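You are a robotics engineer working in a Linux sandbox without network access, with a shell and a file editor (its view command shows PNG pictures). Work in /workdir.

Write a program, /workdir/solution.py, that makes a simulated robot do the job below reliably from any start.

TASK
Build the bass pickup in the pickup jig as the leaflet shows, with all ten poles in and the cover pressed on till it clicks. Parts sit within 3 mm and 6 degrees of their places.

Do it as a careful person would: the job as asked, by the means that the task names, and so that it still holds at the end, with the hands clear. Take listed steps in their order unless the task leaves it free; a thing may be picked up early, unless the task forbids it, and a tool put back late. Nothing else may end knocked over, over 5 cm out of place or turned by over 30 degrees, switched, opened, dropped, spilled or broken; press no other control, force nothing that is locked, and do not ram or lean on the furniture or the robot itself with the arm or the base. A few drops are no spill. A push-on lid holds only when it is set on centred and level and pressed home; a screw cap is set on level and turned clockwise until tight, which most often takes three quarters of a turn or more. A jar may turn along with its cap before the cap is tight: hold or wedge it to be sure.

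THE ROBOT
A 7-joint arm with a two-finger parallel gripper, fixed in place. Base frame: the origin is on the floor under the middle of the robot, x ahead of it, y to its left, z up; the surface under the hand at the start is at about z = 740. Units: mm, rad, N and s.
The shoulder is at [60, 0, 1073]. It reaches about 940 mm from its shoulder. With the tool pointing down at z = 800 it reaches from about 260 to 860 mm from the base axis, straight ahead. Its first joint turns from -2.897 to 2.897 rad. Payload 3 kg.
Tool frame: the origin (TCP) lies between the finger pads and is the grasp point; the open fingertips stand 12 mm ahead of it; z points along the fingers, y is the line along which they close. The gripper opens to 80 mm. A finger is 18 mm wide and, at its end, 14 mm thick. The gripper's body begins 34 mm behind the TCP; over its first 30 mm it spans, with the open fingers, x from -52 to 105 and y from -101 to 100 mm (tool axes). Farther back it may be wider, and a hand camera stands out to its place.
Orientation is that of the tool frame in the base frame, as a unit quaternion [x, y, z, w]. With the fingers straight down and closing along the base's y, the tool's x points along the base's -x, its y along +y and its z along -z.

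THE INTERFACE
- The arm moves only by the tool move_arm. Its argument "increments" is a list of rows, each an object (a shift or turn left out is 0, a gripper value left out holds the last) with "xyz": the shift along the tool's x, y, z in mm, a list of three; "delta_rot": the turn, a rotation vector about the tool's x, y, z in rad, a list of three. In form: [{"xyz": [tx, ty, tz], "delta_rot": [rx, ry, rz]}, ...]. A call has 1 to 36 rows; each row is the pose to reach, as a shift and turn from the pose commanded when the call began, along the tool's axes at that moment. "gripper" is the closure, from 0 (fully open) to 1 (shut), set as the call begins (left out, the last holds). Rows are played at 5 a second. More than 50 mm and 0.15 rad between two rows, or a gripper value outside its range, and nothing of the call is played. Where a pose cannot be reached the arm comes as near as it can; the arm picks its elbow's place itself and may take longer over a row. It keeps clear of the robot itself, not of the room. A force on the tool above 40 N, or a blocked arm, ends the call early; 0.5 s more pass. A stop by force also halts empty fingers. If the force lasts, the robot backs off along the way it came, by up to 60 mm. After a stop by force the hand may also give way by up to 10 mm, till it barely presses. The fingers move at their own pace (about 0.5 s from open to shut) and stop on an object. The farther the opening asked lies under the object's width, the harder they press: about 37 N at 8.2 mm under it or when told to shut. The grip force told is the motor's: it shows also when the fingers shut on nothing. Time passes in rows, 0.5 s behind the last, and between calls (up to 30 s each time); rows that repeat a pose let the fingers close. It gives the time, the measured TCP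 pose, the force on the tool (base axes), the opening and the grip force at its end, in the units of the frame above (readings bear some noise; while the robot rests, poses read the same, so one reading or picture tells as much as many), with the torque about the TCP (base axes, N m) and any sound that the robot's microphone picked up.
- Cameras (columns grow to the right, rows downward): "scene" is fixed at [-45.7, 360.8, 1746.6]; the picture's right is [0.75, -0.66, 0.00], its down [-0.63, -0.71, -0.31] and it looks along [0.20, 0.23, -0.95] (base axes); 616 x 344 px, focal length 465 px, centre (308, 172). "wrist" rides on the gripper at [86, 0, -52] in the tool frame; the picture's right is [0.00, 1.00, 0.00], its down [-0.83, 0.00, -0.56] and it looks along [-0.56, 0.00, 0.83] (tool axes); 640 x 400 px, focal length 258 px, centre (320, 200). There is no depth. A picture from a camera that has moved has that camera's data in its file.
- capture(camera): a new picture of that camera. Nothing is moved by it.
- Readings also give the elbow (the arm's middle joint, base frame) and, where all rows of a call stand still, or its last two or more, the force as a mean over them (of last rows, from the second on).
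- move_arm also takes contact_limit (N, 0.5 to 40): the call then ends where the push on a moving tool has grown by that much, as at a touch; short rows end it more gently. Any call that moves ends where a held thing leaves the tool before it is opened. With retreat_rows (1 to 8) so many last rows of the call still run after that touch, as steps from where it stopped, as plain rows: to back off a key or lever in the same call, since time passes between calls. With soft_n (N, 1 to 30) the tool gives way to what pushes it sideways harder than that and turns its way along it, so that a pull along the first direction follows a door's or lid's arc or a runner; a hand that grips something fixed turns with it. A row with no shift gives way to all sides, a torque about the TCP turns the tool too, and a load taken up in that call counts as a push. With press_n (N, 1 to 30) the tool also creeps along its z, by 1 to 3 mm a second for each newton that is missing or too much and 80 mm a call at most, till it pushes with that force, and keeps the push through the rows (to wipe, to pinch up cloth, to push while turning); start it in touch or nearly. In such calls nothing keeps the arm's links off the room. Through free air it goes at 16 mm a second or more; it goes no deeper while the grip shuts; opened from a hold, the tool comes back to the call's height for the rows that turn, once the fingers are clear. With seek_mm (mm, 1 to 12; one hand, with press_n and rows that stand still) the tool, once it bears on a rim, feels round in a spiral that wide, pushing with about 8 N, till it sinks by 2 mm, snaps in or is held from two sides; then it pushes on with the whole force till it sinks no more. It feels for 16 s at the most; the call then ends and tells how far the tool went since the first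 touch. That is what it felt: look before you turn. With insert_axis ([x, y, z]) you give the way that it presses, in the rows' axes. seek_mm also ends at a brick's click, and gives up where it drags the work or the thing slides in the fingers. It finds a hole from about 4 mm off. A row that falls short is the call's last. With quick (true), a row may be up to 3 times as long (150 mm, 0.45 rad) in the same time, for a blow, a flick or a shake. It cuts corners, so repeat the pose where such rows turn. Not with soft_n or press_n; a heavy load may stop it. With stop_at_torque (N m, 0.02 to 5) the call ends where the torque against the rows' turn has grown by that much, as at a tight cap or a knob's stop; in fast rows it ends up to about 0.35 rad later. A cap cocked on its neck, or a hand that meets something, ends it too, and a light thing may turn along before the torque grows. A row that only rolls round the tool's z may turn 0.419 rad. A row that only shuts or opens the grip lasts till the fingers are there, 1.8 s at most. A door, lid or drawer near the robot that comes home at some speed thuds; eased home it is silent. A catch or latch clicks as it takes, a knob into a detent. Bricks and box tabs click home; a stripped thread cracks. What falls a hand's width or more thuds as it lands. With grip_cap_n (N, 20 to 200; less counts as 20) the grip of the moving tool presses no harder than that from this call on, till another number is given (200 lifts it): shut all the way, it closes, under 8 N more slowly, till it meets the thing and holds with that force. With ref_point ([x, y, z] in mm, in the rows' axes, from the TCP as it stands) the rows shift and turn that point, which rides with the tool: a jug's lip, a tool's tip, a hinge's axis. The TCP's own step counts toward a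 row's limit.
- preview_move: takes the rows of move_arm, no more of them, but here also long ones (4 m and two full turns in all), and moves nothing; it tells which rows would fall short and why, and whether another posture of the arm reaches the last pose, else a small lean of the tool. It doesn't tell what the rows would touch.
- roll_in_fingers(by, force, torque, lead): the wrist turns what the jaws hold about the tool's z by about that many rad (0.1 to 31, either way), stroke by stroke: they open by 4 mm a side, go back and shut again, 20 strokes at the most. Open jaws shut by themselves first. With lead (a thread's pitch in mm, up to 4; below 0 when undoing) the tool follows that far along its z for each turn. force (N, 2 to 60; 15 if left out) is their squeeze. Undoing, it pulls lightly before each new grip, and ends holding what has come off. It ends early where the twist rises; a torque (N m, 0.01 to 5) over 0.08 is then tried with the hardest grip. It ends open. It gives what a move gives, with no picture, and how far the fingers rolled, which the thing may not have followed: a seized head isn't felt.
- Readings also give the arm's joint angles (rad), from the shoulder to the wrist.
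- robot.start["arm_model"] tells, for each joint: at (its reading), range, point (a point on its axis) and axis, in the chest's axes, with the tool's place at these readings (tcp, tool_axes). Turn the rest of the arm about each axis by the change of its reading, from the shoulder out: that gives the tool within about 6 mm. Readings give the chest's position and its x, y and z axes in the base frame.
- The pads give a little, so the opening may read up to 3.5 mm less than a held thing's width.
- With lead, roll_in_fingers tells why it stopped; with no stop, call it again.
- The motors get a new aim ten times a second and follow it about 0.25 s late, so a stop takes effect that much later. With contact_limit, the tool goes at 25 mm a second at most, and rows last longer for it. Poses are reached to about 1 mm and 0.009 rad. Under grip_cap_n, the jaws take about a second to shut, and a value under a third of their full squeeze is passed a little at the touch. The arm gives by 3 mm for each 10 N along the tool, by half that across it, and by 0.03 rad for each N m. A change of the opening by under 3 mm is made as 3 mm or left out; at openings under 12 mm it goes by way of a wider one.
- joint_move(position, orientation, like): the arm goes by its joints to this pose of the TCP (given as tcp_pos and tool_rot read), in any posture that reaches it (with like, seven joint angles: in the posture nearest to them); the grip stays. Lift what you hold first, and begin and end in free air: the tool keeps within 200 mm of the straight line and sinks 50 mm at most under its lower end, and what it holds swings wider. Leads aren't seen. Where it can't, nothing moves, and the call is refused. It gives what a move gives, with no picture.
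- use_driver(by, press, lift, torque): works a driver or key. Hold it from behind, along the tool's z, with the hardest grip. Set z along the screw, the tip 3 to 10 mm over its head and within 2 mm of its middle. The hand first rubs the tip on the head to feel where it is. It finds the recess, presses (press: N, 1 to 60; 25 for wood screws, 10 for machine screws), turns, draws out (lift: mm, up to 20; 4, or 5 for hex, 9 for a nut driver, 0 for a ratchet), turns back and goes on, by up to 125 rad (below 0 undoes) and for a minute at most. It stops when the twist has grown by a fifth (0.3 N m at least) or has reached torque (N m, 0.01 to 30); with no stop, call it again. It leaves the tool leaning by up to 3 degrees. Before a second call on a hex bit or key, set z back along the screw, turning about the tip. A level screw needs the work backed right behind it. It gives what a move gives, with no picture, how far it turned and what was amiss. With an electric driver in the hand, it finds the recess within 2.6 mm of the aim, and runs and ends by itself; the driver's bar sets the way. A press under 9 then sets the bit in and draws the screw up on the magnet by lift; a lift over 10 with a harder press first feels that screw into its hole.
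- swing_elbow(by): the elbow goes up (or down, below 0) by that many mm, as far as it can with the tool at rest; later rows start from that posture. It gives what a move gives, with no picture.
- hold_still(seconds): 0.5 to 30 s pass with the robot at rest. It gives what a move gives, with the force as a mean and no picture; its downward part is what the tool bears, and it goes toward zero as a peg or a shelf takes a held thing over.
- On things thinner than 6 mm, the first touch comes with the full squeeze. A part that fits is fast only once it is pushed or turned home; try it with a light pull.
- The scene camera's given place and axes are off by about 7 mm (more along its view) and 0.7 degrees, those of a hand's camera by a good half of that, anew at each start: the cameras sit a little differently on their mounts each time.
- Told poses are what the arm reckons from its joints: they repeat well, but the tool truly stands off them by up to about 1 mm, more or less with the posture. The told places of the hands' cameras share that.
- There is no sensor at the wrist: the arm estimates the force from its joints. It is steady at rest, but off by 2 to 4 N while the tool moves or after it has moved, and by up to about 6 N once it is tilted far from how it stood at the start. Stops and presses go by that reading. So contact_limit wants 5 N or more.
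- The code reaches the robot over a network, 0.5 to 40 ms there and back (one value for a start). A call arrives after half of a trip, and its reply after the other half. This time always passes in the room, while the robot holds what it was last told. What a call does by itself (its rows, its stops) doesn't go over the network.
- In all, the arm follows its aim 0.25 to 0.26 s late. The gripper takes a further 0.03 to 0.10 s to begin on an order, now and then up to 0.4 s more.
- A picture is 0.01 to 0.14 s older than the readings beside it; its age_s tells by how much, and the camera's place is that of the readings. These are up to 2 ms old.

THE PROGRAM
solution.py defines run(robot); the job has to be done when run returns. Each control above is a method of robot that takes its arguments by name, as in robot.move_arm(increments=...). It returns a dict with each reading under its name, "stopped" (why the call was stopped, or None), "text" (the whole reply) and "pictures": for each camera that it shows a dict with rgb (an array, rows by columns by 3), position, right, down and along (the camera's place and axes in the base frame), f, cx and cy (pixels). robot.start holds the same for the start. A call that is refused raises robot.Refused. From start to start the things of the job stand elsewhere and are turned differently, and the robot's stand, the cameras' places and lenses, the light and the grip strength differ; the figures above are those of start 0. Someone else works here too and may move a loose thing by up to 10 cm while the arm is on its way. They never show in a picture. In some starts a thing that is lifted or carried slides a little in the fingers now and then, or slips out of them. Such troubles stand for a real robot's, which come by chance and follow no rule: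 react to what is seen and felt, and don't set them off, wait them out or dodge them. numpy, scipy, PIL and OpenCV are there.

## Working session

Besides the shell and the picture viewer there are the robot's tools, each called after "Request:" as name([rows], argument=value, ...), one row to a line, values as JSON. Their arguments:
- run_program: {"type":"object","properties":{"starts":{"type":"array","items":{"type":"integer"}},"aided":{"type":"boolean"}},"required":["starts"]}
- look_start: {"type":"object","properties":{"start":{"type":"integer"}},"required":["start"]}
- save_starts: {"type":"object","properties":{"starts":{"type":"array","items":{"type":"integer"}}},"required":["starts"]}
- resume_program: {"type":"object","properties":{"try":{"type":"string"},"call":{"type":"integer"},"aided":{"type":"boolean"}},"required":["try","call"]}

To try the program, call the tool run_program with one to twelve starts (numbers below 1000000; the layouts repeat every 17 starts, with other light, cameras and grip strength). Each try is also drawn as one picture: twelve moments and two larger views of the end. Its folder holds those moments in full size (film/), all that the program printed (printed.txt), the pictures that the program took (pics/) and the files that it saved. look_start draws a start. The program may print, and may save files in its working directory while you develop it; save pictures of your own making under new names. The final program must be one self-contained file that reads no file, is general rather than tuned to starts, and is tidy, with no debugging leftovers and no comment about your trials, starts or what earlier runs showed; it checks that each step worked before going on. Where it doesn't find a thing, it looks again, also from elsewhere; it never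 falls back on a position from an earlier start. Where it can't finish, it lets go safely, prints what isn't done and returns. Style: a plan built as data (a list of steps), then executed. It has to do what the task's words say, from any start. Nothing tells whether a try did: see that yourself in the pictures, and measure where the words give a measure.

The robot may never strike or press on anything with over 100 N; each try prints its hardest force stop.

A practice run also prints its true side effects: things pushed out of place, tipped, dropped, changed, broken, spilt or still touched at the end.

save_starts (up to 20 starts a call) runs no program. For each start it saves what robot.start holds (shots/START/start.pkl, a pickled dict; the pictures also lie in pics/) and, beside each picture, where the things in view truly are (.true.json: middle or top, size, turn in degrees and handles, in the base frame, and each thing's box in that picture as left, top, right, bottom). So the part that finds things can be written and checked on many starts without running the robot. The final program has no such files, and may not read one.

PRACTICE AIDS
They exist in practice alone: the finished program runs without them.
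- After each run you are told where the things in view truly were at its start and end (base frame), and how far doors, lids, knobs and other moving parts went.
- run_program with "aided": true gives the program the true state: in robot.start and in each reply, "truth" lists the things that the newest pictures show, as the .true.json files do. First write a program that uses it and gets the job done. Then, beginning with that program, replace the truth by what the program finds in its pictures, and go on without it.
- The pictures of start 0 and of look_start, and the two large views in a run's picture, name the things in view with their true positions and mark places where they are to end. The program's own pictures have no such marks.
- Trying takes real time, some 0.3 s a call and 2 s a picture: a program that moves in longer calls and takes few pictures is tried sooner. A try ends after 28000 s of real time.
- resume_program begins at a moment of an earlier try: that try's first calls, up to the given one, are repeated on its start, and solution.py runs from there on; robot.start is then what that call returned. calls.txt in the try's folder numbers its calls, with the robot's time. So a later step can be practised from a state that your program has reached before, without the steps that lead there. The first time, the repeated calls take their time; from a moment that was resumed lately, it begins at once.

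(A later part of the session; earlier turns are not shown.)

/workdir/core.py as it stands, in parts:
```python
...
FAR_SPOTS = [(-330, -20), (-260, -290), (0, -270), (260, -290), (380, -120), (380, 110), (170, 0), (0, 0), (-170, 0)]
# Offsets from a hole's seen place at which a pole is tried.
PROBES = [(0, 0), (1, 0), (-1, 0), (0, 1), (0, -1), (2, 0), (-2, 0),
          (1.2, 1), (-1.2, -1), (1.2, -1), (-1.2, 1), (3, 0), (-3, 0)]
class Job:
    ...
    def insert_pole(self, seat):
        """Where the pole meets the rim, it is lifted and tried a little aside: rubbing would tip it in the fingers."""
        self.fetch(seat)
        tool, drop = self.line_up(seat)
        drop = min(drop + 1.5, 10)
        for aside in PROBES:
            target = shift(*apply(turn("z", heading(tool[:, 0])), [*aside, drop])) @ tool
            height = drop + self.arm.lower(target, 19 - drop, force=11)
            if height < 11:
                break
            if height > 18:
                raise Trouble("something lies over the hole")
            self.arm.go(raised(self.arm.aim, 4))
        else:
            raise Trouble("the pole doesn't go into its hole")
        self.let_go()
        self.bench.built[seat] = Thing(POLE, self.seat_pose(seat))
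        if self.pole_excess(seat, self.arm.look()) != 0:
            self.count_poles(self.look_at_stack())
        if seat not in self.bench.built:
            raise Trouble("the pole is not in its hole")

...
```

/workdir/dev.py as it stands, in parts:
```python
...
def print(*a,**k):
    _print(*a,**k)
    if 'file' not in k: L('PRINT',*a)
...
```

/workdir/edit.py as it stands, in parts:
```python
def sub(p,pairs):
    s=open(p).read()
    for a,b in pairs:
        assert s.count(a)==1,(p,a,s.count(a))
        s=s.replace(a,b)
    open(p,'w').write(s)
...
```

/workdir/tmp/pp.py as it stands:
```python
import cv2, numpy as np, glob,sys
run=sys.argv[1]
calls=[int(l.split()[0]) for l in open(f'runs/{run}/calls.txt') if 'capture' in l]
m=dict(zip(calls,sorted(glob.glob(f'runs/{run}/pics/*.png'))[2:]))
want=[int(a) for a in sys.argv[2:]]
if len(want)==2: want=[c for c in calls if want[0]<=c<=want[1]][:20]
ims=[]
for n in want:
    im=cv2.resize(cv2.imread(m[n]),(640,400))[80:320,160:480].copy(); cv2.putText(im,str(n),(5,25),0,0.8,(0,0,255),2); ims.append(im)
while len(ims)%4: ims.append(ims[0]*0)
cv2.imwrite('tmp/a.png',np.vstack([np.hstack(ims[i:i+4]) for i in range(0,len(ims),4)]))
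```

View /workdir/tmp/a.png

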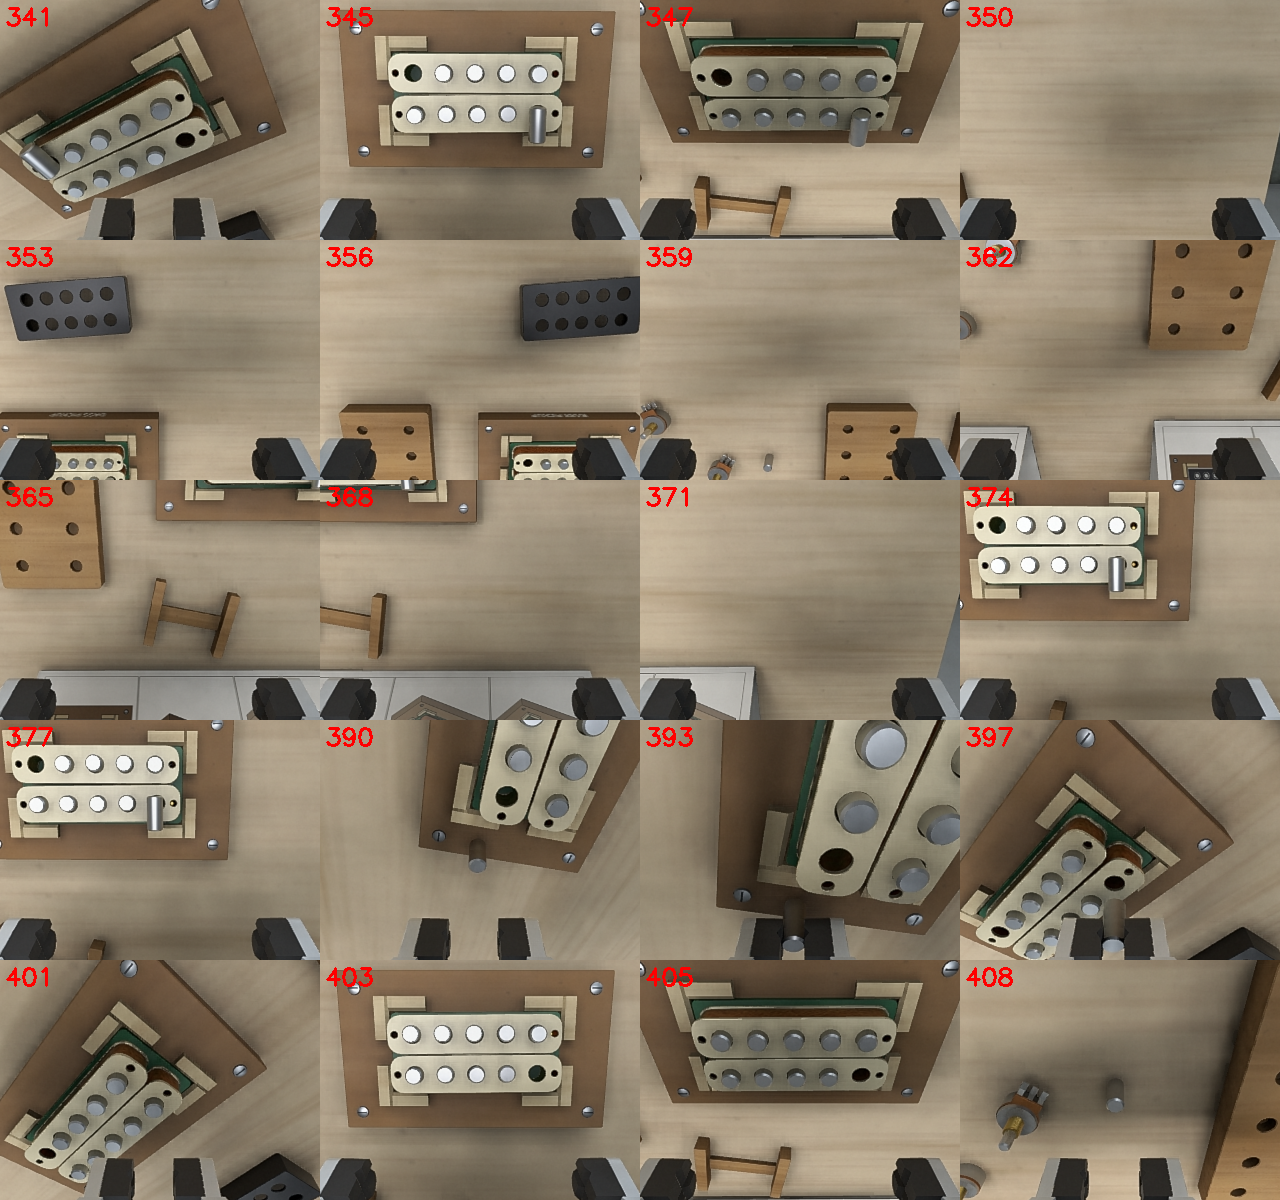

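```bash
cd /workdir && python3 - <<'E'
from edit import sub
sub('src/7_job.py', [("        for aside in PROBES:\n", "        for aside in PROBES[:5 + 4 * self.setbacks]:\n"),
("# Offsets from a hole's seen place at which a pole is tried.\n", "# Offsets from a hole's seen place at which a pole is tried; the wider ones only after setbacks.\n")])
E
./build.sh && cmp core.py solution.py && awk 'length>120' solution.py | wc -l && python3 -c "import solution; print(len(solution.PLAN))" && diff final_058.py solution.py; cp solution.py final_064.py
```

```text
0
21
993c993
< # Offsets from a hole's seen place at which a pole is tried.
---
> # Offsets from a hole's seen place at which a pole is tried; the wider ones only after setbacks.
1445c1445
<         for aside in PROBES:
---
>         for aside in PROBES[:5 + 4 * self.setbacks]:
```

Request:
run_program(starts=[205,206,207,208,209,210,211,212,213,214,215,216])

```text
start 205: the program ran to its end; ended at 432 s after 274 calls; force stops 0; side effects: none; picture: runs/064_start205/film.png
truly, at the start (base frame, mm): green baseplate middle [563.0, 538.0, 758.0], turned -55.0 degrees; wound bass coil middle [378.0, 365.0, 747.0], turned 147.0 degrees; wound bass coil middle [387.0, 532.0, 747.0], turned -102.0 degrees; pole piece middle [484.0, 570.0, 750.0], turned 63.0 degrees; pole piece middle [749.0, 255.0, 750.0], turned 126.0 degrees; pole piece middle [477.0, 308.0, 750.0], turned 46.0 degrees; pole piece middle [579.0, 155.0, 750.0], turned 61.0 degrees; pole piece middle [616.0, 190.0, 750.0], turned 148.0 degrees; pole piece middle [563.0, 194.0, 750.0], turned 94.0 degrees; pole piece middle [694.0, 214.0, 750.0], turned 59.0 degrees; pole piece middle [752.0, 410.0, 750.0], turned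 -162.0 degrees; pole piece middle [713.0, 488.0, 750.0], turned 35.0 degrees; pole piece middle [499.0, 281.0, 750.0], turned -54.0 degrees; black bass cover middle [644.0, 417.0, 749.0], turned -60.0 degrees
truly, at the end (base frame, mm): green baseplate middle [535.0, 393.0, 760.0], turned -45.0 degrees; wound bass coil middle [543.0, 401.0, 766.0], turned 135.0 degrees; wound bass coil middle [527.0, 385.0, 766.0], turned -45.0 degrees; pole piece middle [542.0, 401.0, 769.0], turned 59.0 degrees; pole piece middle [527.0, 385.0, 769.0], turned 142.0 degrees; pole piece middle [518.0, 426.0, 769.0], turned 41.0 degrees; pole piece middle [515.0, 397.0, 769.0], turned 39.0 degrees; pole piece middle [568.0, 376.0, 769.0], turned 83.0 degrees; pole piece middle [556.0, 389.0, 769.0], turned 90.0 degrees; pole piece middle [503.0, 410.0, 769.0], turned 124.0 degrees; pole piece middle [540.0, 373.0, 769.0], turned -97.0 degrees; pole piece middle [552.0, 360.0, 769.0], turned 80.0 degrees; pole piece middle [530.0, 413.0, 769.0], turned -128.0 degrees; black bass cover middle [535.0, 393.0, 768.0], turned -45.0 degrees; baseplate rest middle [563.0, 538.0, 747.0], turned -55.0 degrees; drilled pole block middle [679.0, 283.0, 749.0], turned -45.0 degrees
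The pickup is built and its cover has clicked.

start 206: the program ran to its end; ended at 481 s after 304 calls; force stops 1, the hardest at 40 N; side effects: none; picture: runs/064_start206/film.png
truly, at the start (base frame, mm): green baseplate middle [591.0, 39.0, 758.0], turned -124.0 degrees; wound bass coil middle [406.0, -220.0, 747.0], turned 155.0 degrees; wound bass coil middle [393.0, -96.0, 747.0], turned 10.0 degrees; pole piece middle [562.0, -270.0, 750.0], turned -105.0 degrees; pole piece middle [499.0, -375.0, 750.0], turned 128.0 degrees; pole piece middle [579.0, -402.0, 750.0], turned 39.0 degrees; pole piece middle [654.0, -384.0, 750.0], turned -21.0 degrees; pole piece middle [612.0, -247.0, 750.0], turned 38.0 degrees; pole piece middle [740.0, -407.0, 750.0], turned -32.0 degrees; pole piece middle [786.0, -305.0, 750.0], turned 63.0 degrees; pole piece middle [587.0, -277.0, 750.0], turned -112.0 degrees; pole piece middle [642.0, -422.0, 750.0], turned -40.0 degrees; pole piece middle [582.0, -41.0, 750.0], turned 46.0 degrees; black bass cover middle [733.0, -105.0, 749.0], turned -80.0 degrees; drilled pole block middle [630.0, -330.0, 749.0], turned -90.0 degrees; control pot middle [626.0, -492.0, 757.0], turned -125.0 degrees
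truly, at the end (base frame, mm): green baseplate middle [606.0, -150.0, 760.0], turned -90.0 degrees; wound bass coil middle [617.0, -150.0, 766.0], turned 90.0 degrees; wound bass coil middle [594.0, -150.0, 766.0], turned 90.0 degrees; pole piece middle [617.0, -150.0, 769.0], turned -125.0 degrees; pole piece middle [617.0, -186.0, 769.0], turned 168.0 degrees; pole piece middle [594.0, -115.0, 769.0], turned 101.0 degrees; pole piece middle [595.0, -168.0, 769.0], turned -60.0 degrees; pole piece middle [617.0, -115.0, 769.0], turned 41.0 degrees; pole piece middle [595.0, -150.0, 769.0], turned -5.0 degrees; pole piece middle [618.0, -167.0, 769.0], turned 113.0 degrees; pole piece middle [595.0, -185.0, 769.0], turned -110.0 degrees; pole piece middle [594.0, -133.0, 769.0], turned -41.0 degrees; pole piece middle [617.0, -132.0, 769.0], turned 45.0 degrees; black bass cover middle [606.0, -150.0, 768.0], turned -90.0 degrees; drilled pole block middle [630.0, -330.0, 749.0], turned -90.0 degrees; baseplate rest middle [591.0, 39.0, 747.0], turned -124.0 degrees
set coil 2 on its pins: the coil is not where it was
The pickup is built and its cover has clicked.

start 207: the program ran to its end; ended at 428 s after 273 calls; force stops 0; side effects: none; picture: runs/064_start207/film.png
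truly, at the start (base frame, mm): green baseplate middle [751.0, 71.0, 758.0], turned -84.0 degrees; wound bass coil middle [691.0, 232.0, 747.0], turned 93.0 degrees; wound bass coil middle [494.0, 89.0, 747.0], turned -165.0 degrees; pole piece middle [655.0, -349.0, 750.0], turned -29.0 degrees; pole piece middle [795.0, -247.0, 750.0], turned 40.0 degrees; pole piece middle [724.0, -132.0, 750.0], turned 22.0 degrees; pole piece middle [511.0, -242.0, 750.0], turned 107.0 degrees; pole piece middle [529.0, -310.0, 750.0], turned 91.0 degrees; pole piece middle [474.0, -185.0, 750.0], turned -28.0 degrees; pole piece middle [471.0, -130.0, 750.0], turned -121.0 degrees; pole piece middle [733.0, -234.0, 750.0], turned 97.0 degrees; pole piece middle [483.0, -273.0, 750.0], turned -92.0 degrees; pole piece middle [673.0, 36.0, 750.0], turned 39.0 degrees; black bass cover middle [431.0, -20.0, 749.0], turned 38.0 degrees; drilled pole block middle [630.0, -230.0, 749.0], turned -90.0 degrees; baseplate rest middle [751.0, 71.0, 747.0], turned -84.0 degrees
truly, at the end (base frame, mm): green baseplate middle [606.0, -51.0, 760.0], turned -90.0 degrees; wound bass coil middle [594.0, -51.0, 766.0], turned 91.0 degrees; wound bass coil middle [617.0, -51.0, 766.0], turned -90.0 degrees; pole piece middle [595.0, -86.0, 769.0], turned -30.0 degrees; pole piece middle [595.0, -69.0, 769.0], turned -19.0 degrees; pole piece middle [617.0, -34.0, 769.0], turned -70.0 degrees; pole piece middle [618.0, -86.0, 769.0], turned 107.0 degrees; pole piece middle [594.0, -51.0, 769.0], turned 172.0 degrees; pole piece middle [618.0, -68.0, 769.0], turned -28.0 degrees; pole piece middle [618.0, -51.0, 769.0], turned -120.0 degrees; pole piece middle [594.0, -16.0, 769.0],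 turned 99.0 degrees; pole piece middle [594.0, -33.0, 769.0], turned -41.0 degrees; pole piece middle [617.0, -16.0, 769.0], turned 41.0 degrees; black bass cover middle [606.0, -51.0, 768.0], turned 90.0 degrees; drilled pole block middle [630.0, -230.0, 749.0], turned -90.0 degrees; baseplate rest middle [751.0, 71.0, 747.0], turned -84.0 degrees
The pickup is built and its cover has clicked.

start 208: the program ran to its end; ended at 495 s after 321 calls; force stops 0; side effects: none; picture: runs/064_start208/film.png
truly, at the start (base frame, mm): green baseplate middle [68.0, 720.0, 758.0], turned 1.0 degrees; wound bass coil middle [6.0, 525.0, 747.0], turned 174.0 degrees; wound bass coil middle [-59.0, 601.0, 747.0], turned 25.0 degrees; pole piece middle [288.0, 740.0, 750.0], turned -19.0 degrees; pole piece middle [422.0, 705.0, 750.0], turned -150.0 degrees; pole piece middle [163.0, 473.0, 750.0], turned 21.0 degrees; pole piece middle [228.0, 543.0, 750.0], turned 139.0 degrees; pole piece middle [388.0, 627.0, 745.0], turned 108.0 degrees; pole piece middle [210.0, 475.0, 750.0], turned -47.0 degrees; pole piece middle [436.0, 569.0, 750.0], turned -177.0 degrees; pole piece middle [394.0, 541.0, 750.0], turned 56.0 degrees; pole piece middle [109.0, 467.0, 750.0], turned 43.0 degrees; pole piece middle [379.0, 587.0, 750.0], turned 29.0 degrees; black bass cover middle [201.0, 699.0, 749.0], turned -22.0 degrees; drilled pole block middle [321.0, 614.0, 749.0], turned 0.0 degrees
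truly, at the end (base frame, mm): green baseplate middle [150.0, 606.0, 760.0], turned 0.0 degrees; wound bass coil middle [149.0, 617.0, 766.0], turned 180.0 degrees; wound bass coil middle [149.0, 594.0, 766.0], turned 0.0 degrees; pole piece middle [184.0, 617.0, 769.0], turned 61.0 degrees; pole piece middle [167.0, 594.0, 769.0], turned -110.0 degrees; pole piece middle [132.0, 617.0, 769.0], turned 109.0 degrees; pole piece middle [115.0, 617.0, 769.0], turned 139.0 degrees; pole piece middle [185.0, 594.0, 769.0], turned 101.0 degrees; pole piece middle [150.0, 617.0, 769.0], turned -47.0 degrees; pole piece middle [149.0, 594.0, 769.0], turned 102.0 degrees; pole piece middle [131.0, 594.0, 769.0], turned 67.0 degrees; pole piece middle [167.0, 617.0, 769.0], turned 43.0 degrees; pole piece middle [114.0, 594.0, 769.0], turned 89.0 degrees; black bass cover middle [150.0, 606.0, 768.0], turned -1.0 degrees; baseplate rest middle [68.0, 720.0, 747.0], turned 1.0 degrees; drilled pole block middle [321.0, 614.0, 749.0], turned 0.0 degrees
put in pole 10: the pole is not where it was
The pickup is built and its cover has clicked.

start 209: the program ran to its end; ended at 465 s after 291 calls; force stops 0; side effects: none; picture: runs/064_start209/film.png
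truly, at the start (base frame, mm): green baseplate middle [-20.0, 737.0, 758.0], turned 2.0 degrees; wound bass coil middle [-150.0, 784.0, 747.0], turned 171.0 degrees; wound bass coil middle [-143.0, 660.0, 747.0], turned -95.0 degrees; pole piece middle [299.0, 543.0, 750.0], turned -159.0 degrees; pole piece middle [260.0, 756.0, 750.0], turned -153.0 degrees; pole piece middle [338.0, 532.0, 750.0], turned 90.0 degrees; black bass cover middle [110.0, 754.0, 749.0], turned -1.0 degrees; control pot middle [457.0, 560.0, 757.0], turned 20.0 degrees; control pot middle [392.0, 626.0, 757.0], turned -35.0 degrees; drilled pole block middle [237.0, 669.0, 749.0], turned -10.0 degrees; control pot middle [454.0, 692.0, 757.0], turned 60.0 degrees
truly, at the end (base frame, mm): green baseplate middle [50.0, 606.0, 760.0], turned 0.0 degrees; wound bass coil middle [50.0, 594.0, 766.0], turned 180.0 degrees; wound bass coil middle [50.0, 617.0, 766.0], turned 0.0 degrees; pole piece middle [85.0, 618.0, 769.0], turned -139.0 degrees; pole piece middle [33.0, 595.0, 769.0], turned -160.0 degrees; pole piece middle [33.0, 617.0, 769.0], turned 41.0 degrees; pole piece middle [67.0, 594.0, 769.0], turned 76.0 degrees; pole piece middle [85.0, 595.0, 769.0], turned 178.0 degrees; pole piece middle [50.0, 594.0, 769.0], turned 150.0 degrees; pole piece middle [15.0, 594.0, 769.0], turned -170.0 degrees; pole piece middle [67.0, 617.0, 769.0], turned -107.0 degrees; pole piece middle [50.0, 617.0, 769.0], turned -168.0 degrees; pole piece middle [15.0, 618.0, 769.0], turned 68.0 degrees; black bass cover middle [50.0, 606.0, 768.0], turned 0.0 degrees; baseplate rest middle [-20.0, 737.0, 747.0], turned 2.0 degrees; drilled pole block middle [237.0, 669.0, 749.0], turned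 -10.0 degrees
The pickup is built and its cover has clicked.

start 210: the program ran to its end; ended at 874 s after 514 calls; force stops 0; side effects: none; picture: runs/064_start210/film.png
truly, at the start (base frame, mm): green baseplate middle [487.0, 575.0, 758.0], turned -60.0 degrees; wound bass coil middle [377.0, 348.0, 747.0], turned 135.0 degrees; wound bass coil middle [411.0, 473.0, 747.0], turned 52.0 degrees; pole piece middle [596.0, 312.0, 750.0], turned 2.0 degrees; pole piece middle [815.0, 368.0, 750.0], turned 180.0 degrees; pole piece middle [604.0, 576.0, 750.0], turned 16.0 degrees; pole piece middle [603.0, 138.0, 750.0], turned -92.0 degrees; pole piece middle [594.0, 199.0, 750.0], turned -45.0 degrees; pole piece middle [464.0, 383.0, 750.0], turned -133.0 degrees; pole piece middle [672.0, 361.0, 750.0], turned 0.0 degrees; pole piece middle [643.0, 371.0, 750.0], turned -106.0 degrees; pole piece middle [743.0, 412.0, 750.0], turned 53.0 degrees; black bass cover middle [649.0, 487.0, 749.0], turned -54.0 degrees; baseplate rest middle [487.0, 575.0, 747.0], turned -60.0 degrees; drilled pole block middle [729.0, 292.0, 749.0], turned -41.0 degrees; control pot middle [791.0, 165.0, 757.0], turned -80.0 degrees
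truly, at the end (base frame, mm): green baseplate middle [533.0, 393.0, 760.0], turned -45.0 degrees; wound bass coil middle [541.0, 401.0, 766.0], turned 134.0 degrees; wound bass coil middle [525.0, 384.0, 766.0], turned -45.0 degrees; pole piece middle [517.0, 426.0, 769.0], turned 6.0 degrees; pole piece middle [538.0, 373.0, 769.0], turned 60.0 degrees; pole piece middle [525.0, 384.0, 769.0], turned -146.0 degrees; pole piece middle [553.0, 389.0, 769.0], turned 51.0 degrees; pole piece middle [513.0, 397.0, 769.0], turned -47.0 degrees; pole piece middle [566.0, 376.0, 769.0], turned -9.0 degrees; pole piece middle [550.0, 359.0, 769.0], turned -76.0 degrees; pole piece middle [541.0, 402.0, 769.0], turned -5.0 degrees; pole piece middle [529.0, 414.0, 769.0], turned -142.0 degrees; pole piece middle [501.0, 410.0, 769.0], turned 48.0 degrees; black bass cover middle [533.0, 393.0, 768.0], turned -45.0 degrees; baseplate rest middle [487.0, 575.0, 747.0], turned -60.0 degrees; drilled pole block middle [729.0, 292.0, 749.0], turned -41.0 degrees
lay the baseplate in the jig: the part slipped out of the fingers
set coil 1 on its pins: the part slipped out of the fingers
set coil 1 on its pins: the coil is not where it was
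set coil 2 on its pins: the coil is not where it was
set the cover on: the fingers closed to 0.0 mm instead of 50
The pickup is built and its cover has clicked.

start 211: the program ran to its end; ended at 461 s after 284 calls; force stops 0; side effects: none; picture: runs/064_start211/film.png
truly, at the start (base frame, mm): green baseplate middle [500.0, 574.0, 758.0], turned -64.0 degrees; wound bass coil middle [440.0, 323.0, 747.0], turned 114.0 degrees; pole piece middle [371.0, 391.0, 750.0], turned 21.0 degrees; pole piece middle [493.0, 343.0, 750.0], turned 91.0 degrees; pole piece middle [579.0, 293.0, 750.0], turned 114.0 degrees; pole piece middle [464.0, 477.0, 750.0], turned 26.0 degrees; pole piece middle [800.0, 273.0, 750.0], turned -138.0 degrees; pole piece middle [773.0, 349.0, 750.0], turned 0.0 degrees; pole piece middle [556.0, 257.0, 750.0], turned -116.0 degrees; pole piece middle [526.0, 488.0, 750.0], turned 95.0 degrees; pole piece middle [726.0, 388.0, 745.0], turned 123.0 degrees; pole piece middle [647.0, 169.0, 750.0], turned 170.0 degrees; black bass cover middle [648.0, 467.0, 749.0], turned -42.0 degrees; drilled pole block middle [679.0, 283.0, 749.0], turned -45.0 degrees; control pot middle [791.0, 165.0, 757.0], turned -80.0 degrees
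truly, at the end (base frame, mm): green baseplate middle [534.0, 393.0, 760.0], turned -45.0 degrees; wound bass coil middle [542.0, 401.0, 766.0], turned 135.0 degrees; wound bass coil middle [526.0, 386.0, 766.0], turned 136.0 degrees; pole piece middle [501.0, 410.0, 769.0], turned 79.0 degrees; pole piece middle [517.0, 425.0, 769.0], turned 89.0 degrees; pole piece middle [542.0, 401.0, 769.0], turned 119.0 degrees; pole piece middle [555.0, 389.0, 769.0], turned 21.0 degrees; pole piece middle [539.0, 373.0, 769.0], turned -143.0 degrees; pole piece middle [513.0, 398.0, 769.0], turned -25.0 degrees; pole piece middle [567.0, 376.0, 769.0], turned -121.0 degrees; pole piece middle [530.0, 413.0, 769.0], turned 20.0 degrees; pole piece middle [551.0, 361.0, 769.0], turned 16.0 degrees; pole piece middle [526.0, 386.0, 769.0], turned 128.0 degrees; black bass cover middle [534.0, 393.0, 768.0], turned -45.0 degrees; baseplate rest middle [500.0, 574.0, 747.0], turned -64.0 degrees; drilled pole block middle [679.0, 283.0, 749.0], turned -45.0 degrees
The pickup is built and its cover has clicked.

start 212: the program ran to its end; ended at 443 s after 279 calls; force stops 0; side effects: none; picture: runs/064_start212/film.png
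truly, at the start (base frame, mm): green baseplate middle [767.0, -76.0, 758.0], turned -105.0 degrees; wound bass coil middle [467.0, -161.0, 747.0], turned -26.0 degrees; wound bass coil middle [447.0, -72.0, 747.0], turned -161.0 degrees; pole piece middle [774.0, -177.0, 750.0], turned -73.0 degrees; pole piece middle [719.0, -170.0, 750.0], turned 1.0 degrees; pole piece middle [515.0, 49.0, 750.0], turned -162.0 degrees; pole piece middle [785.0, 32.0, 750.0], turned 166.0 degrees; pole piece middle [647.0, -343.0, 750.0], turned 36.0 degrees; pole piece middle [793.0, -211.0, 750.0], turned 131.0 degrees; pole piece middle [667.0, -41.0, 750.0], turned 81.0 degrees; pole piece middle [658.0, -386.0, 750.0], turned -159.0 degrees; pole piece middle [482.0, -296.0, 750.0], turned -28.0 degrees; pole piece middle [752.0, -259.0, 750.0], turned -72.0 degrees; black bass cover middle [703.0, 124.0, 749.0], turned -84.0 degrees
truly, at the end (base frame, mm): green baseplate middle [605.0, -100.0, 760.0], turned -90.0 degrees; wound bass coil middle [617.0, -101.0, 766.0], turned -90.0 degrees; wound bass coil middle [594.0, -100.0, 766.0], turned -89.0 degrees; pole piece middle [617.0, -118.0, 769.0], turned -153.0 degrees; pole piece middle [617.0, -83.0, 769.0], turned -89.0 degrees; pole piece middle [617.0, -101.0, 769.0], turned -171.0 degrees; pole piece middle [594.0, -83.0, 769.0], turned 117.0 degrees; pole piece middle [594.0, -118.0, 769.0], turned -3.0 degrees; pole piece middle [594.0, -66.0, 769.0], turned 131.0 degrees; pole piece middle [617.0, -66.0, 769.0], turned 80.0 degrees; pole piece middle [594.0, -135.0, 769.0], turned -158.0 degrees; pole piece middle [594.0, -101.0, 769.0], turned 72.0 degrees; pole piece middle [617.0, -136.0, 769.0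], turned -132.0 degrees; black bass cover middle [605.0, -100.0, 768.0], turned -89.0 degrees; baseplate rest middle [767.0, -76.0, 747.0], turned -105.0 degrees; drilled pole block middle [630.0, -280.0, 749.0], turned -90.0 degrees
The pickup is built and its cover has clicked.

start 213: the program ran to its end; ended at 481 s after 287 calls; force stops 0; side effects: none; picture: runs/064_start213/film.png
truly, at the start (base frame, mm): green baseplate middle [152.0, 750.0, 758.0], turned -11.0 degrees; wound bass coil middle [-41.0, 543.0, 747.0], turned 84.0 degrees; wound bass coil middle [-206.0, 624.0, 747.0], turned -59.0 degrees; pole piece middle [370.0, 722.0, 750.0], turned -54.0 degrees; pole piece middle [9.0, 611.0, 750.0], turned -53.0 degrees; pole piece middle [28.0, 661.0, 750.0], turned -127.0 degrees; pole piece middle [191.0, 502.0, 750.0], turned -146.0 degrees; pole piece middle [371.0, 524.0, 750.0], turned 147.0 degrees; pole piece middle [223.0, 600.0, 750.0], turned 163.0 degrees; pole piece middle [304.0, 745.0, 750.0], turned -19.0 degrees; pole piece middle [16.0, 534.0, 750.0], turned -82.0 degrees; pole piece middle [210.0, 549.0, 750.0], turned 45.0 degrees; black bass cover middle [94.0, 444.0, 749.0], turned 4.0 degrees
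truly, at the end (base frame, mm): green baseplate middle [100.0, 606.0, 760.0], turned 0.0 degrees; wound bass coil middle [99.0, 617.0, 766.0], turned 0.0 degrees; wound bass coil middle [99.0, 595.0, 766.0], turned 0.0 degrees; pole piece middle [99.0, 595.0, 769.0], turned -29.0 degrees; pole piece middle [82.0, 594.0, 769.0], turned -78.0 degrees; pole piece middle [134.0, 595.0, 769.0], turned -49.0 degrees; pole piece middle [117.0, 595.0, 769.0], turned -127.0 degrees; pole piece middle [117.0, 617.0, 769.0], turned -145.0 degrees; pole piece middle [64.0, 594.0, 769.0], turned 78.0 degrees; pole piece middle [82.0, 617.0, 769.0], turned 163.0 degrees; pole piece middle [134.0, 618.0, 769.0], turned 62.0 degrees; pole piece middle [64.0, 617.0, 769.0], turned -79.0 degrees; pole piece middle [100.0, 617.0, 769.0], turned 45.0 degrees; black bass cover middle [100.0, 606.0, 768.0], turned 0.0 degrees; baseplate rest middle [152.0, 750.0, 747.0], turned -11.0 degrees; drilled pole block middle [280.0, 630.0, 749.0], turned 0.0 degrees
The pickup is built and its cover has clicked.

start 214: the program ran to its end; ended at 427 s after 271 calls; force stops 0; side effects: none; picture: runs/064_start214/film.png
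truly, at the start (base frame, mm): green baseplate middle [85.0, 733.0, 758.0], turned -21.0 degrees; wound bass coil middle [69.0, 498.0, 747.0], turned 7.0 degrees; wound bass coil middle [-60.0, 636.0, 747.0], turned -29.0 degrees; pole piece middle [249.0, 516.0, 750.0], turned 158.0 degrees; pole piece middle [261.0, 467.0, 750.0], turned 58.0 degrees; pole piece middle [235.0, 471.0, 750.0], turned 30.0 degrees; pole piece middle [50.0, 578.0, 750.0], turned 125.0 degrees; pole piece middle [276.0, 560.0, 750.0], turned -59.0 degrees; pole piece middle [395.0, 521.0, 750.0], turned -90.0 degrees; pole piece middle [165.0, 667.0, 750.0], turned -47.0 degrees; pole piece middle [298.0, 485.0, 750.0], turned 39.0 degrees; black bass cover middle [210.0, 725.0, 749.0], turned 0.0 degrees; baseplate rest middle [85.0, 733.0, 747.0], turned -21.0 degrees
truly, at the end (base frame, mm): green baseplate middle [150.0, 606.0, 760.0], turned 0.0 degrees; wound bass coil middle [150.0, 617.0, 766.0], turned 0.0 degrees; wound bass coil middle [151.0, 594.0, 766.0], turned 0.0 degrees; pole piece middle [150.0, 617.0, 769.0], turned 160.0 degrees; pole piece middle [185.0, 595.0, 769.0], turned 39.0 degrees; pole piece middle [185.0, 617.0, 769.0], turned 58.0 degrees; pole piece middle [168.0, 617.0, 769.0], turned 29.0 degrees; pole piece middle [133.0, 617.0, 769.0], turned 125.0 degrees; pole piece middle [168.0, 594.0, 769.0], turned -58.0 degrees; pole piece middle [151.0, 594.0, 769.0], turned -90.0 degrees; pole piece middle [133.0, 594.0, 769.0], turned 34.0 degrees; pole piece middle [115.0, 617.0, 769.0], turned -47.0 degrees; pole piece middle [116.0, 594.0, 769.0], turned 100.0 degrees; black bass cover middle [150.0, 606.0, 768.0], turned 0.0 degrees; baseplate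 rest middle [85.0, 733.0, 747.0], turned -21.0 degrees; drilled pole block middle [330.0, 630.0, 749.0], turned 0.0 degrees
The pickup is built and its cover has clicked.

start 215: the program ran to its end; ended at 645 s after 392 calls; force stops 0; side effects: none; picture: runs/064_start215/film.png
truly, at the start (base frame, mm): green baseplate middle [737.0, 367.0, 758.0], turned -87.0 degrees; wound bass coil middle [727.0, 478.0, 747.0], turned 31.0 degrees; wound bass coil middle [518.0, 535.0, 747.0], turned -71.0 degrees; pole piece middle [646.0, 189.0, 750.0], turned 13.0 degrees; pole piece middle [532.0, 94.0, 750.0], turned 58.0 degrees; pole piece middle [764.0, 147.0, 750.0], turned 38.0 degrees; pole piece middle [556.0, 195.0, 750.0], turned -163.0 degrees; pole piece middle [499.0, 126.0, 750.0], turned -95.0 degrees; pole piece middle [711.0, 218.0, 750.0], turned 128.0 degrees; pole piece middle [681.0, 235.0, 745.0], turned 81.0 degrees; pole piece middle [676.0, 307.0, 750.0], turned 74.0 degrees; pole piece middle [748.0, 34.0, 745.0], turned 73.0 degrees; pole piece middle [512.0, 223.0, 750.0], turned 38.0 degrees; black bass cover middle [450.0, 347.0, 749.0], turned -45.0 degrees; control pot middle [560.0, -107.0, 757.0], turned -70.0 degrees; control pot middle [626.0, -42.0, 757.0], turned -125.0 degrees
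truly, at the end (base frame, mm): green baseplate middle [605.0, 300.0, 760.0], turned -90.0 degrees; wound bass coil middle [594.0, 300.0, 766.0], turned 90.0 degrees; wound bass coil middle [617.0, 301.0, 766.0], turned -90.0 degrees; pole piece middle [617.0, 301.0, 769.0], turned 14.0 degrees; pole piece middle [594.0, 301.0, 769.0], turned 160.0 degrees; pole piece middle [594.0, 318.0, 769.0], turned 77.0 degrees; pole piece middle [617.0, 319.0, 769.0], turned -141.0 degrees; pole piece middle [594.0, 335.0, 769.0], turned -36.0 degrees; pole piece middle [617.0, 266.0, 769.0], turned 128.0 degrees; pole piece middle [594.0, 283.0, 769.0], turned -99.0 degrees; pole piece middle [616.0, 335.0, 769.0], turned 75.0 degrees; pole piece middle [594.0, 265.0, 769.0], turned -88.0 degrees; pole piece middle [617.0, 284.0, 769.0], turned 38.0 degrees; black bass cover middle [605.0, 300.0, 768.0], turned 90.0 degrees; baseplate rest middle [737.0, 367.0, 747.0], turned -87.0 degrees; drilled pole block middle [646.0, 90.0, 749.0], turned -101.0 degrees
set coil 1 on its pins: the part slipped out of the fingers
put in pole 10: the pole is not where it was
The pickup is built and its cover has clicked.

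start 216: the program ran to its end; ended at 507 s after 324 calls; force stops 0; side effects: none; picture: runs/064_start216/film.png
truly, at the start (base frame, mm): green baseplate middle [527.0, 669.0, 758.0], turned -58.0 degrees; wound bass coil middle [324.0, 474.0, 747.0], turned -65.0 degrees; wound bass coil middle [386.0, 649.0, 747.0], turned 75.0 degrees; pole piece middle [404.0, 564.0, 750.0], turned -44.0 degrees; pole piece middle [460.0, 368.0, 750.0], turned 168.0 degrees; pole piece middle [553.0, 351.0, 750.0], turned 114.0 degrees; pole piece middle [631.0, 465.0, 750.0], turned 31.0 degrees; pole piece middle [634.0, 262.0, 750.0], turned 4.0 degrees; pole piece middle [651.0, 602.0, 750.0], turned 6.0 degrees; pole piece middle [752.0, 410.0, 750.0], turned -143.0 degrees; pole piece middle [489.0, 381.0, 750.0], turned 53.0 degrees; pole piece middle [617.0, 639.0, 750.0], turned -63.0 degrees; pole piece middle [529.0, 286.0, 750.0], turned 164.0 degrees; black bass cover middle [600.0, 560.0, 749.0], turned -35.0 degrees; drilled pole block middle [643.0, 389.0, 749.0], turned -45.0 degrees; baseplate rest middle [527.0, 669.0, 747.0], turned -58.0 degrees
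truly, at the end (base frame, mm): green baseplate middle [499.0, 499.0, 760.0], turned -45.0 degrees; wound bass coil middle [507.0, 508.0, 766.0], turned -45.0 degrees; wound bass coil middle [490.0, 491.0, 766.0], turned 135.0 degrees; pole piece middle [482.0, 532.0, 769.0], turned -48.0 degrees; pole piece middle [519.0, 496.0, 769.0], turned 174.0 degrees; pole piece middle [491.0, 491.0, 769.0], turned 169.0 degrees; pole piece middle [507.0, 508.0, 769.0], turned 26.0 degrees; pole piece middle [466.0, 516.0, 769.0], turned 65.0 degrees; pole piece middle [503.0, 479.0, 769.0], turned 21.0 degrees; pole piece middle [478.0, 503.0, 769.0], turned -68.0 degrees; pole piece middle [494.0, 520.0, 769.0], turned 119.0 degrees; pole piece middle [515.0, 466.0, 769.0], turned -33.0 degrees; pole piece middle [531.0, 483.0, 769.0], turned 158.0 degrees; black bass cover middle [499.0, 499.0, 768.0], turned -45.0 degrees; baseplate rest middle [527.0, 669.0, 747.0], turned -58.0 degrees; drilled pole block middle [646.0, 387.0, 749.0], turned -43.0 degrees
lay the baseplate in the jig: held like this, the baseplate can't be set low enough
The pickup is built and its cover has clicked.
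```

```bash
cd /workdir && for s in 206 216; do echo == $s; awk '{printf "%s:%.1f%s ", $1,$2-p,substr($4,1,1); p=$2}' runs/064_start$s/calls.txt | fold -w 220; echo; done; python3 tmp/pp.py 064_start216 44 125
```

```text
== 206
1:0.0p 2:0.1c 3:2.7p 4:2.1m 5:0.0c 6:5.0m 7:0.0c 8:4.4m 9:0.0c 10:2.7m 11:0.1c 12:4.7m 13:0.0c 14:2.4m 15:0.0c 16:3.7m 17:0.0c 18:1.5p 19:6.5m 20:0.1c 21:0.0p 22:2.5m 23:0.0c 24:0.1p 25:2.5m 26:0.0c 27:0.0p 28:2.6m 29:0.
0c 30:0.0p 31:2.8m 32:0.0c 33:0.0p 34:2.5m 35:0.1c 36:0.0p 37:2.5m 38:0.0c 39:0.1p 40:2.5m 41:0.0c 42:12.7p 43:3.7m 44:0.0c 45:4.2m 46:2.3m 47:0.0c 48:1.4m 49:0.0p 50:2.9m 51:0.1c 52:2.9m 53:1.3m 54:1.5m 55:5.0m 56:0.0c 
57:2.6m 58:0.0c 59:0.3p 60:4.1m 61:0.0c 62:4.2m 63:2.3m 64:0.1c 65:1.3m 66:0.1p 67:3.3m 68:0.0c 69:3.2m 70:1.3m 71:1.5m 72:5.2m 73:0.0c 74:2.6m 75:0.0c 76:0.3p 77:4.0m 78:0.0c 79:1.2m 80:1.5m 81:3.5m 82:0.0c 83:2.6m 84:0
.0c 85:0.2p 86:3.1m 87:0.0c 88:0.1p 89:2.5m 90:0.0c 91:0.0p 92:2.6m 93:0.0c 94:0.0p 95:2.6m 96:0.0c 97:0.0p 98:2.8m 99:0.0c 100:0.0p 101:2.6m 102:0.0c 103:0.0p 104:2.6m 105:0.0c 106:0.0p 107:2.6m 108:0.0c 109:11.4p 110:4
.5m 111:0.0c 112:4.2m 113:2.3m 114:0.0c 115:1.4m 116:0.0p 117:4.0m 118:0.0c 119:3.4m 120:0.7m 121:1.3m 122:1.5m 123:5.4m 124:0.0c 125:2.6m 126:0.0c 127:0.6p 128:6.1m 129:0.1c 130:4.1m 131:2.3m 132:0.1c 133:1.3m 134:0.2p 
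135:2.6m 136:0.0c 137:3.1m 138:1.4m 139:1.5m 140:0.0c 141:0.2p 142:2.3m 143:0.1c 144:4.1m 145:2.1m 146:0.1c 147:1.3m 148:0.3p 149:2.6m 150:0.0c 151:3.2m 152:1.3m 153:1.5m 154:0.1c 155:0.5p 156:2.5m 157:0.0c 158:4.2m 159:
2.1m 160:0.1c 161:1.3m 162:0.5p 163:2.6m 164:0.0c 165:3.2m 166:1.1m 167:1.5m 168:0.0c 169:0.9p 170:4.5m 171:0.1c 172:4.1m 173:2.4m 174:0.0c 175:1.3m 176:0.5p 177:3.1m 178:0.1c 179:2.9m 180:1.4m 181:1.5m 182:0.0c 183:0.6p
 184:2.7m 185:0.0c 186:4.2m 187:2.3m 188:0.0c 189:1.4m 190:0.3p 191:3.6m 192:0.0c 193:3.1m 194:1.4m 195:1.5m 196:0.0c 197:0.5p 198:2.8m 199:0.0c 200:4.2m 201:2.1m 202:0.0c 203:1.4m 204:0.4p 205:3.8m 206:0.0c 207:3.2m 208
:1.3m 209:1.6m 210:0.0c 211:0.5p 212:3.5m 213:0.1c 214:4.2m 215:2.3m 216:0.0c 217:1.3m 218:0.5p 219:3.9m 220:0.0c 221:2.6m 222:1.3m 223:1.5m 224:0.0c 225:0.9p 226:5.6m 227:0.0c 228:4.2m 229:1.6m 230:0.0c 231:1.3m 232:0.5
p 233:4.2m 234:0.0c 235:2.8m 236:1.3m 237:1.6m 238:0.0c 239:0.6p 240:3.4m 241:0.0c 242:4.1m 243:2.4m 244:0.0c 245:1.3m 246:0.4p 247:3.4m 248:0.0c 249:3.4m 250:1.3m 251:1.5m 252:0.1c 253:0.7p 254:3.3m 255:0.0c 256:4.2m 25
7:2.1m 258:0.0c 259:1.4m 260:0.5p 261:2.4m 262:0.0c 263:2.6m 264:1.3m 265:1.5m 266:0.0c 267:5.2m 268:0.0c 269:2.6m 270:0.0c 271:0.6p 272:4.4m 273:0.0c 274:4.2m 275:2.3m 276:0.0c 277:1.4m 278:0.0p 279:2.8m 280:0.1c 281:3.
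9m 282:1.7m 283:1.6m 284:4.9m 285:0.0c 286:2.6m 287:0.0c 288:0.1p 289:5.5m 290:2.5m 291:0.9m 292:1.0m 293:0.9m 294:0.9m 295:0.9m 296:0.9m 297:1.0m 298:0.9m 299:1.7m 300:5.0m 301:0.0c 302:2.5m 303:0.0c 304:1.4m 
== 216
1:0.0p 2:0.0c 3:2.7p 4:2.5m 5:0.0c 6:5.4m 7:0.0c 8:4.1m 9:0.0c 10:2.5m 11:0.0c 12:4.8m 13:0.0c 14:2.3m 15:0.0c 16:3.7m 17:0.0c 18:1.6p 19:6.5m 20:0.0c 21:0.0p 22:2.5m 23:0.1c 24:0.0p 25:2.5m 26:0.0c 27:0.0p 28:2.5m 29:0.
0c 30:0.1p 31:2.7m 32:0.0c 33:0.0p 34:2.5m 35:0.0c 36:0.0p 37:2.5m 38:0.0c 39:0.0p 40:2.7m 41:0.0c 42:12.0p 43:4.4m 44:0.0c 45:4.1m 46:2.1m 47:0.0c 48:1.3m 49:0.1p 50:2.9m 51:0.0c 52:1.6m 53:1.3p 54:4.0m 55:2.7m 56:1.3m 
57:1.7m 58:5.5m 59:0.0c 60:2.4m 61:0.0c 62:0.0p 63:3.2m 64:0.0c 65:0.0p 66:2.5m 67:0.0c 68:0.0p 69:2.5m 70:0.0c 71:0.1p 72:2.5m 73:0.0c 74:0.0p 75:2.7m 76:0.0c 77:0.0p 78:2.6m 79:0.0c 80:0.0p 81:2.5m 82:0.0c 83:0.0p 84:2
.5m 85:0.1c 86:16.1p 87:5.1m 88:0.0c 89:4.2m 90:2.1m 91:0.0c 92:1.3m 93:0.0p 94:3.8m 95:0.0c 96:3.2m 97:1.7m 98:1.5m 99:4.7m 100:0.0c 101:2.3m 102:0.0c 103:0.3p 104:4.6m 105:0.0c 106:4.1m 107:2.1m 108:0.0c 109:1.3m 110:0
.0p 111:3.0m 112:0.0c 113:3.4m 114:1.3m 115:1.5m 116:4.9m 117:0.0c 118:2.4m 119:0.0c 120:0.3p 121:3.5m 122:0.0c 123:4.1m 124:2.3m 125:0.0c 126:1.4m 127:0.0p 128:3.4m 129:0.0c 130:3.0m 131:0.7m 132:1.3m 133:1.6m 134:5.2m 
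135:0.0c 136:2.3m 137:0.0c 138:0.4p 139:4.9m 140:0.0c 141:4.1m 142:2.1m 143:0.0c 144:1.4m 145:0.1p 146:2.4m 147:0.0c 148:3.1m 149:1.3m 150:1.5m 151:0.1c 152:0.1p 153:2.4m 154:0.0c 155:4.1m 156:2.1m 157:0.0c 158:1.4m 159:
0.3p 160:3.5m 161:0.0c 162:3.2m 163:1.3m 164:1.5m 165:0.0c 166:0.1p 167:2.4m 168:0.0c 169:4.1m 170:2.1m 171:0.0c 172:1.3m 173:0.5p 174:2.6m 175:0.0c 176:3.2m 177:1.1m 178:1.5m 179:0.0c 180:0.2p 181:2.3m 182:0.1c 183:4.1m
 184:2.1m 185:0.0c 186:1.3m 187:0.4p 188:2.7m 189:0.0c 190:3.2m 191:1.1m 192:1.5m 193:0.0c 194:0.9p 195:2.7m 196:0.0c 197:4.2m 198:2.1m 199:0.0c 200:1.3m 201:0.3p 202:3.1m 203:0.1c 204:3.1m 205:1.3m 206:1.5m 207:0.0c 208
:1.0p 209:3.0m 210:0.0c 211:4.1m 212:2.2m 213:0.0c 214:1.3m 215:0.3p 216:3.8m 217:0.0c 218:3.1m 219:1.5m 220:1.5m 221:0.1c 222:1.1p 223:0.0p 224:0.0p 225:0.1p 226:0.0p 227:6.5m 228:0.0c 229:4.2m 230:2.1m 231:0.0c 232:1.6
m 233:0.5p 234:4.4m 235:0.0c 236:3.0m 237:1.3m 238:1.5m 239:0.0c 240:1.4p 241:3.3m 242:0.0c 243:4.2m 244:2.1m 245:0.0c 246:1.3m 247:0.5p 248:3.2m 249:0.0c 250:3.1m 251:1.3m 252:1.6m 253:0.0c 254:0.6p 255:3.4m 256:0.0c 25
7:4.1m 258:2.1m 259:0.0c 260:1.4m 261:0.5p 262:3.3m 263:0.0c 264:2.9m 265:1.3m 266:1.5m 267:0.0c 268:0.5p 269:2.5m 270:0.0c 271:4.2m 272:2.0m 273:0.1c 274:1.3m 275:0.6p 276:3.5m 277:0.0c 278:2.9m 279:0.9m 280:2.8m 281:0.
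9m 282:1.1m 283:1.1m 284:2.3m 285:1.3m 286:1.5m 287:0.0c 288:4.0m 289:0.0c 290:2.4m 291:0.0c 292:0.5p 293:4.1m 294:0.0c 295:4.2m 296:2.1m 297:0.0c 298:1.3m 299:0.0p 300:2.6m 301:0.0c 302:4.5m 303:1.1m 304:1.5m 305:4.7m 3
06:0.0c 307:2.4m 308:0.0c 309:0.0p 310:5.1m 311:2.5m 312:0.9m 313:0.9m 314:0.9m 315:0.9m 316:0.9m 317:0.9m 318:1.0m 319:1.6m 320:4.8m 321:0.0c 322:2.3m 323:0.0c 324:1.4m 
```

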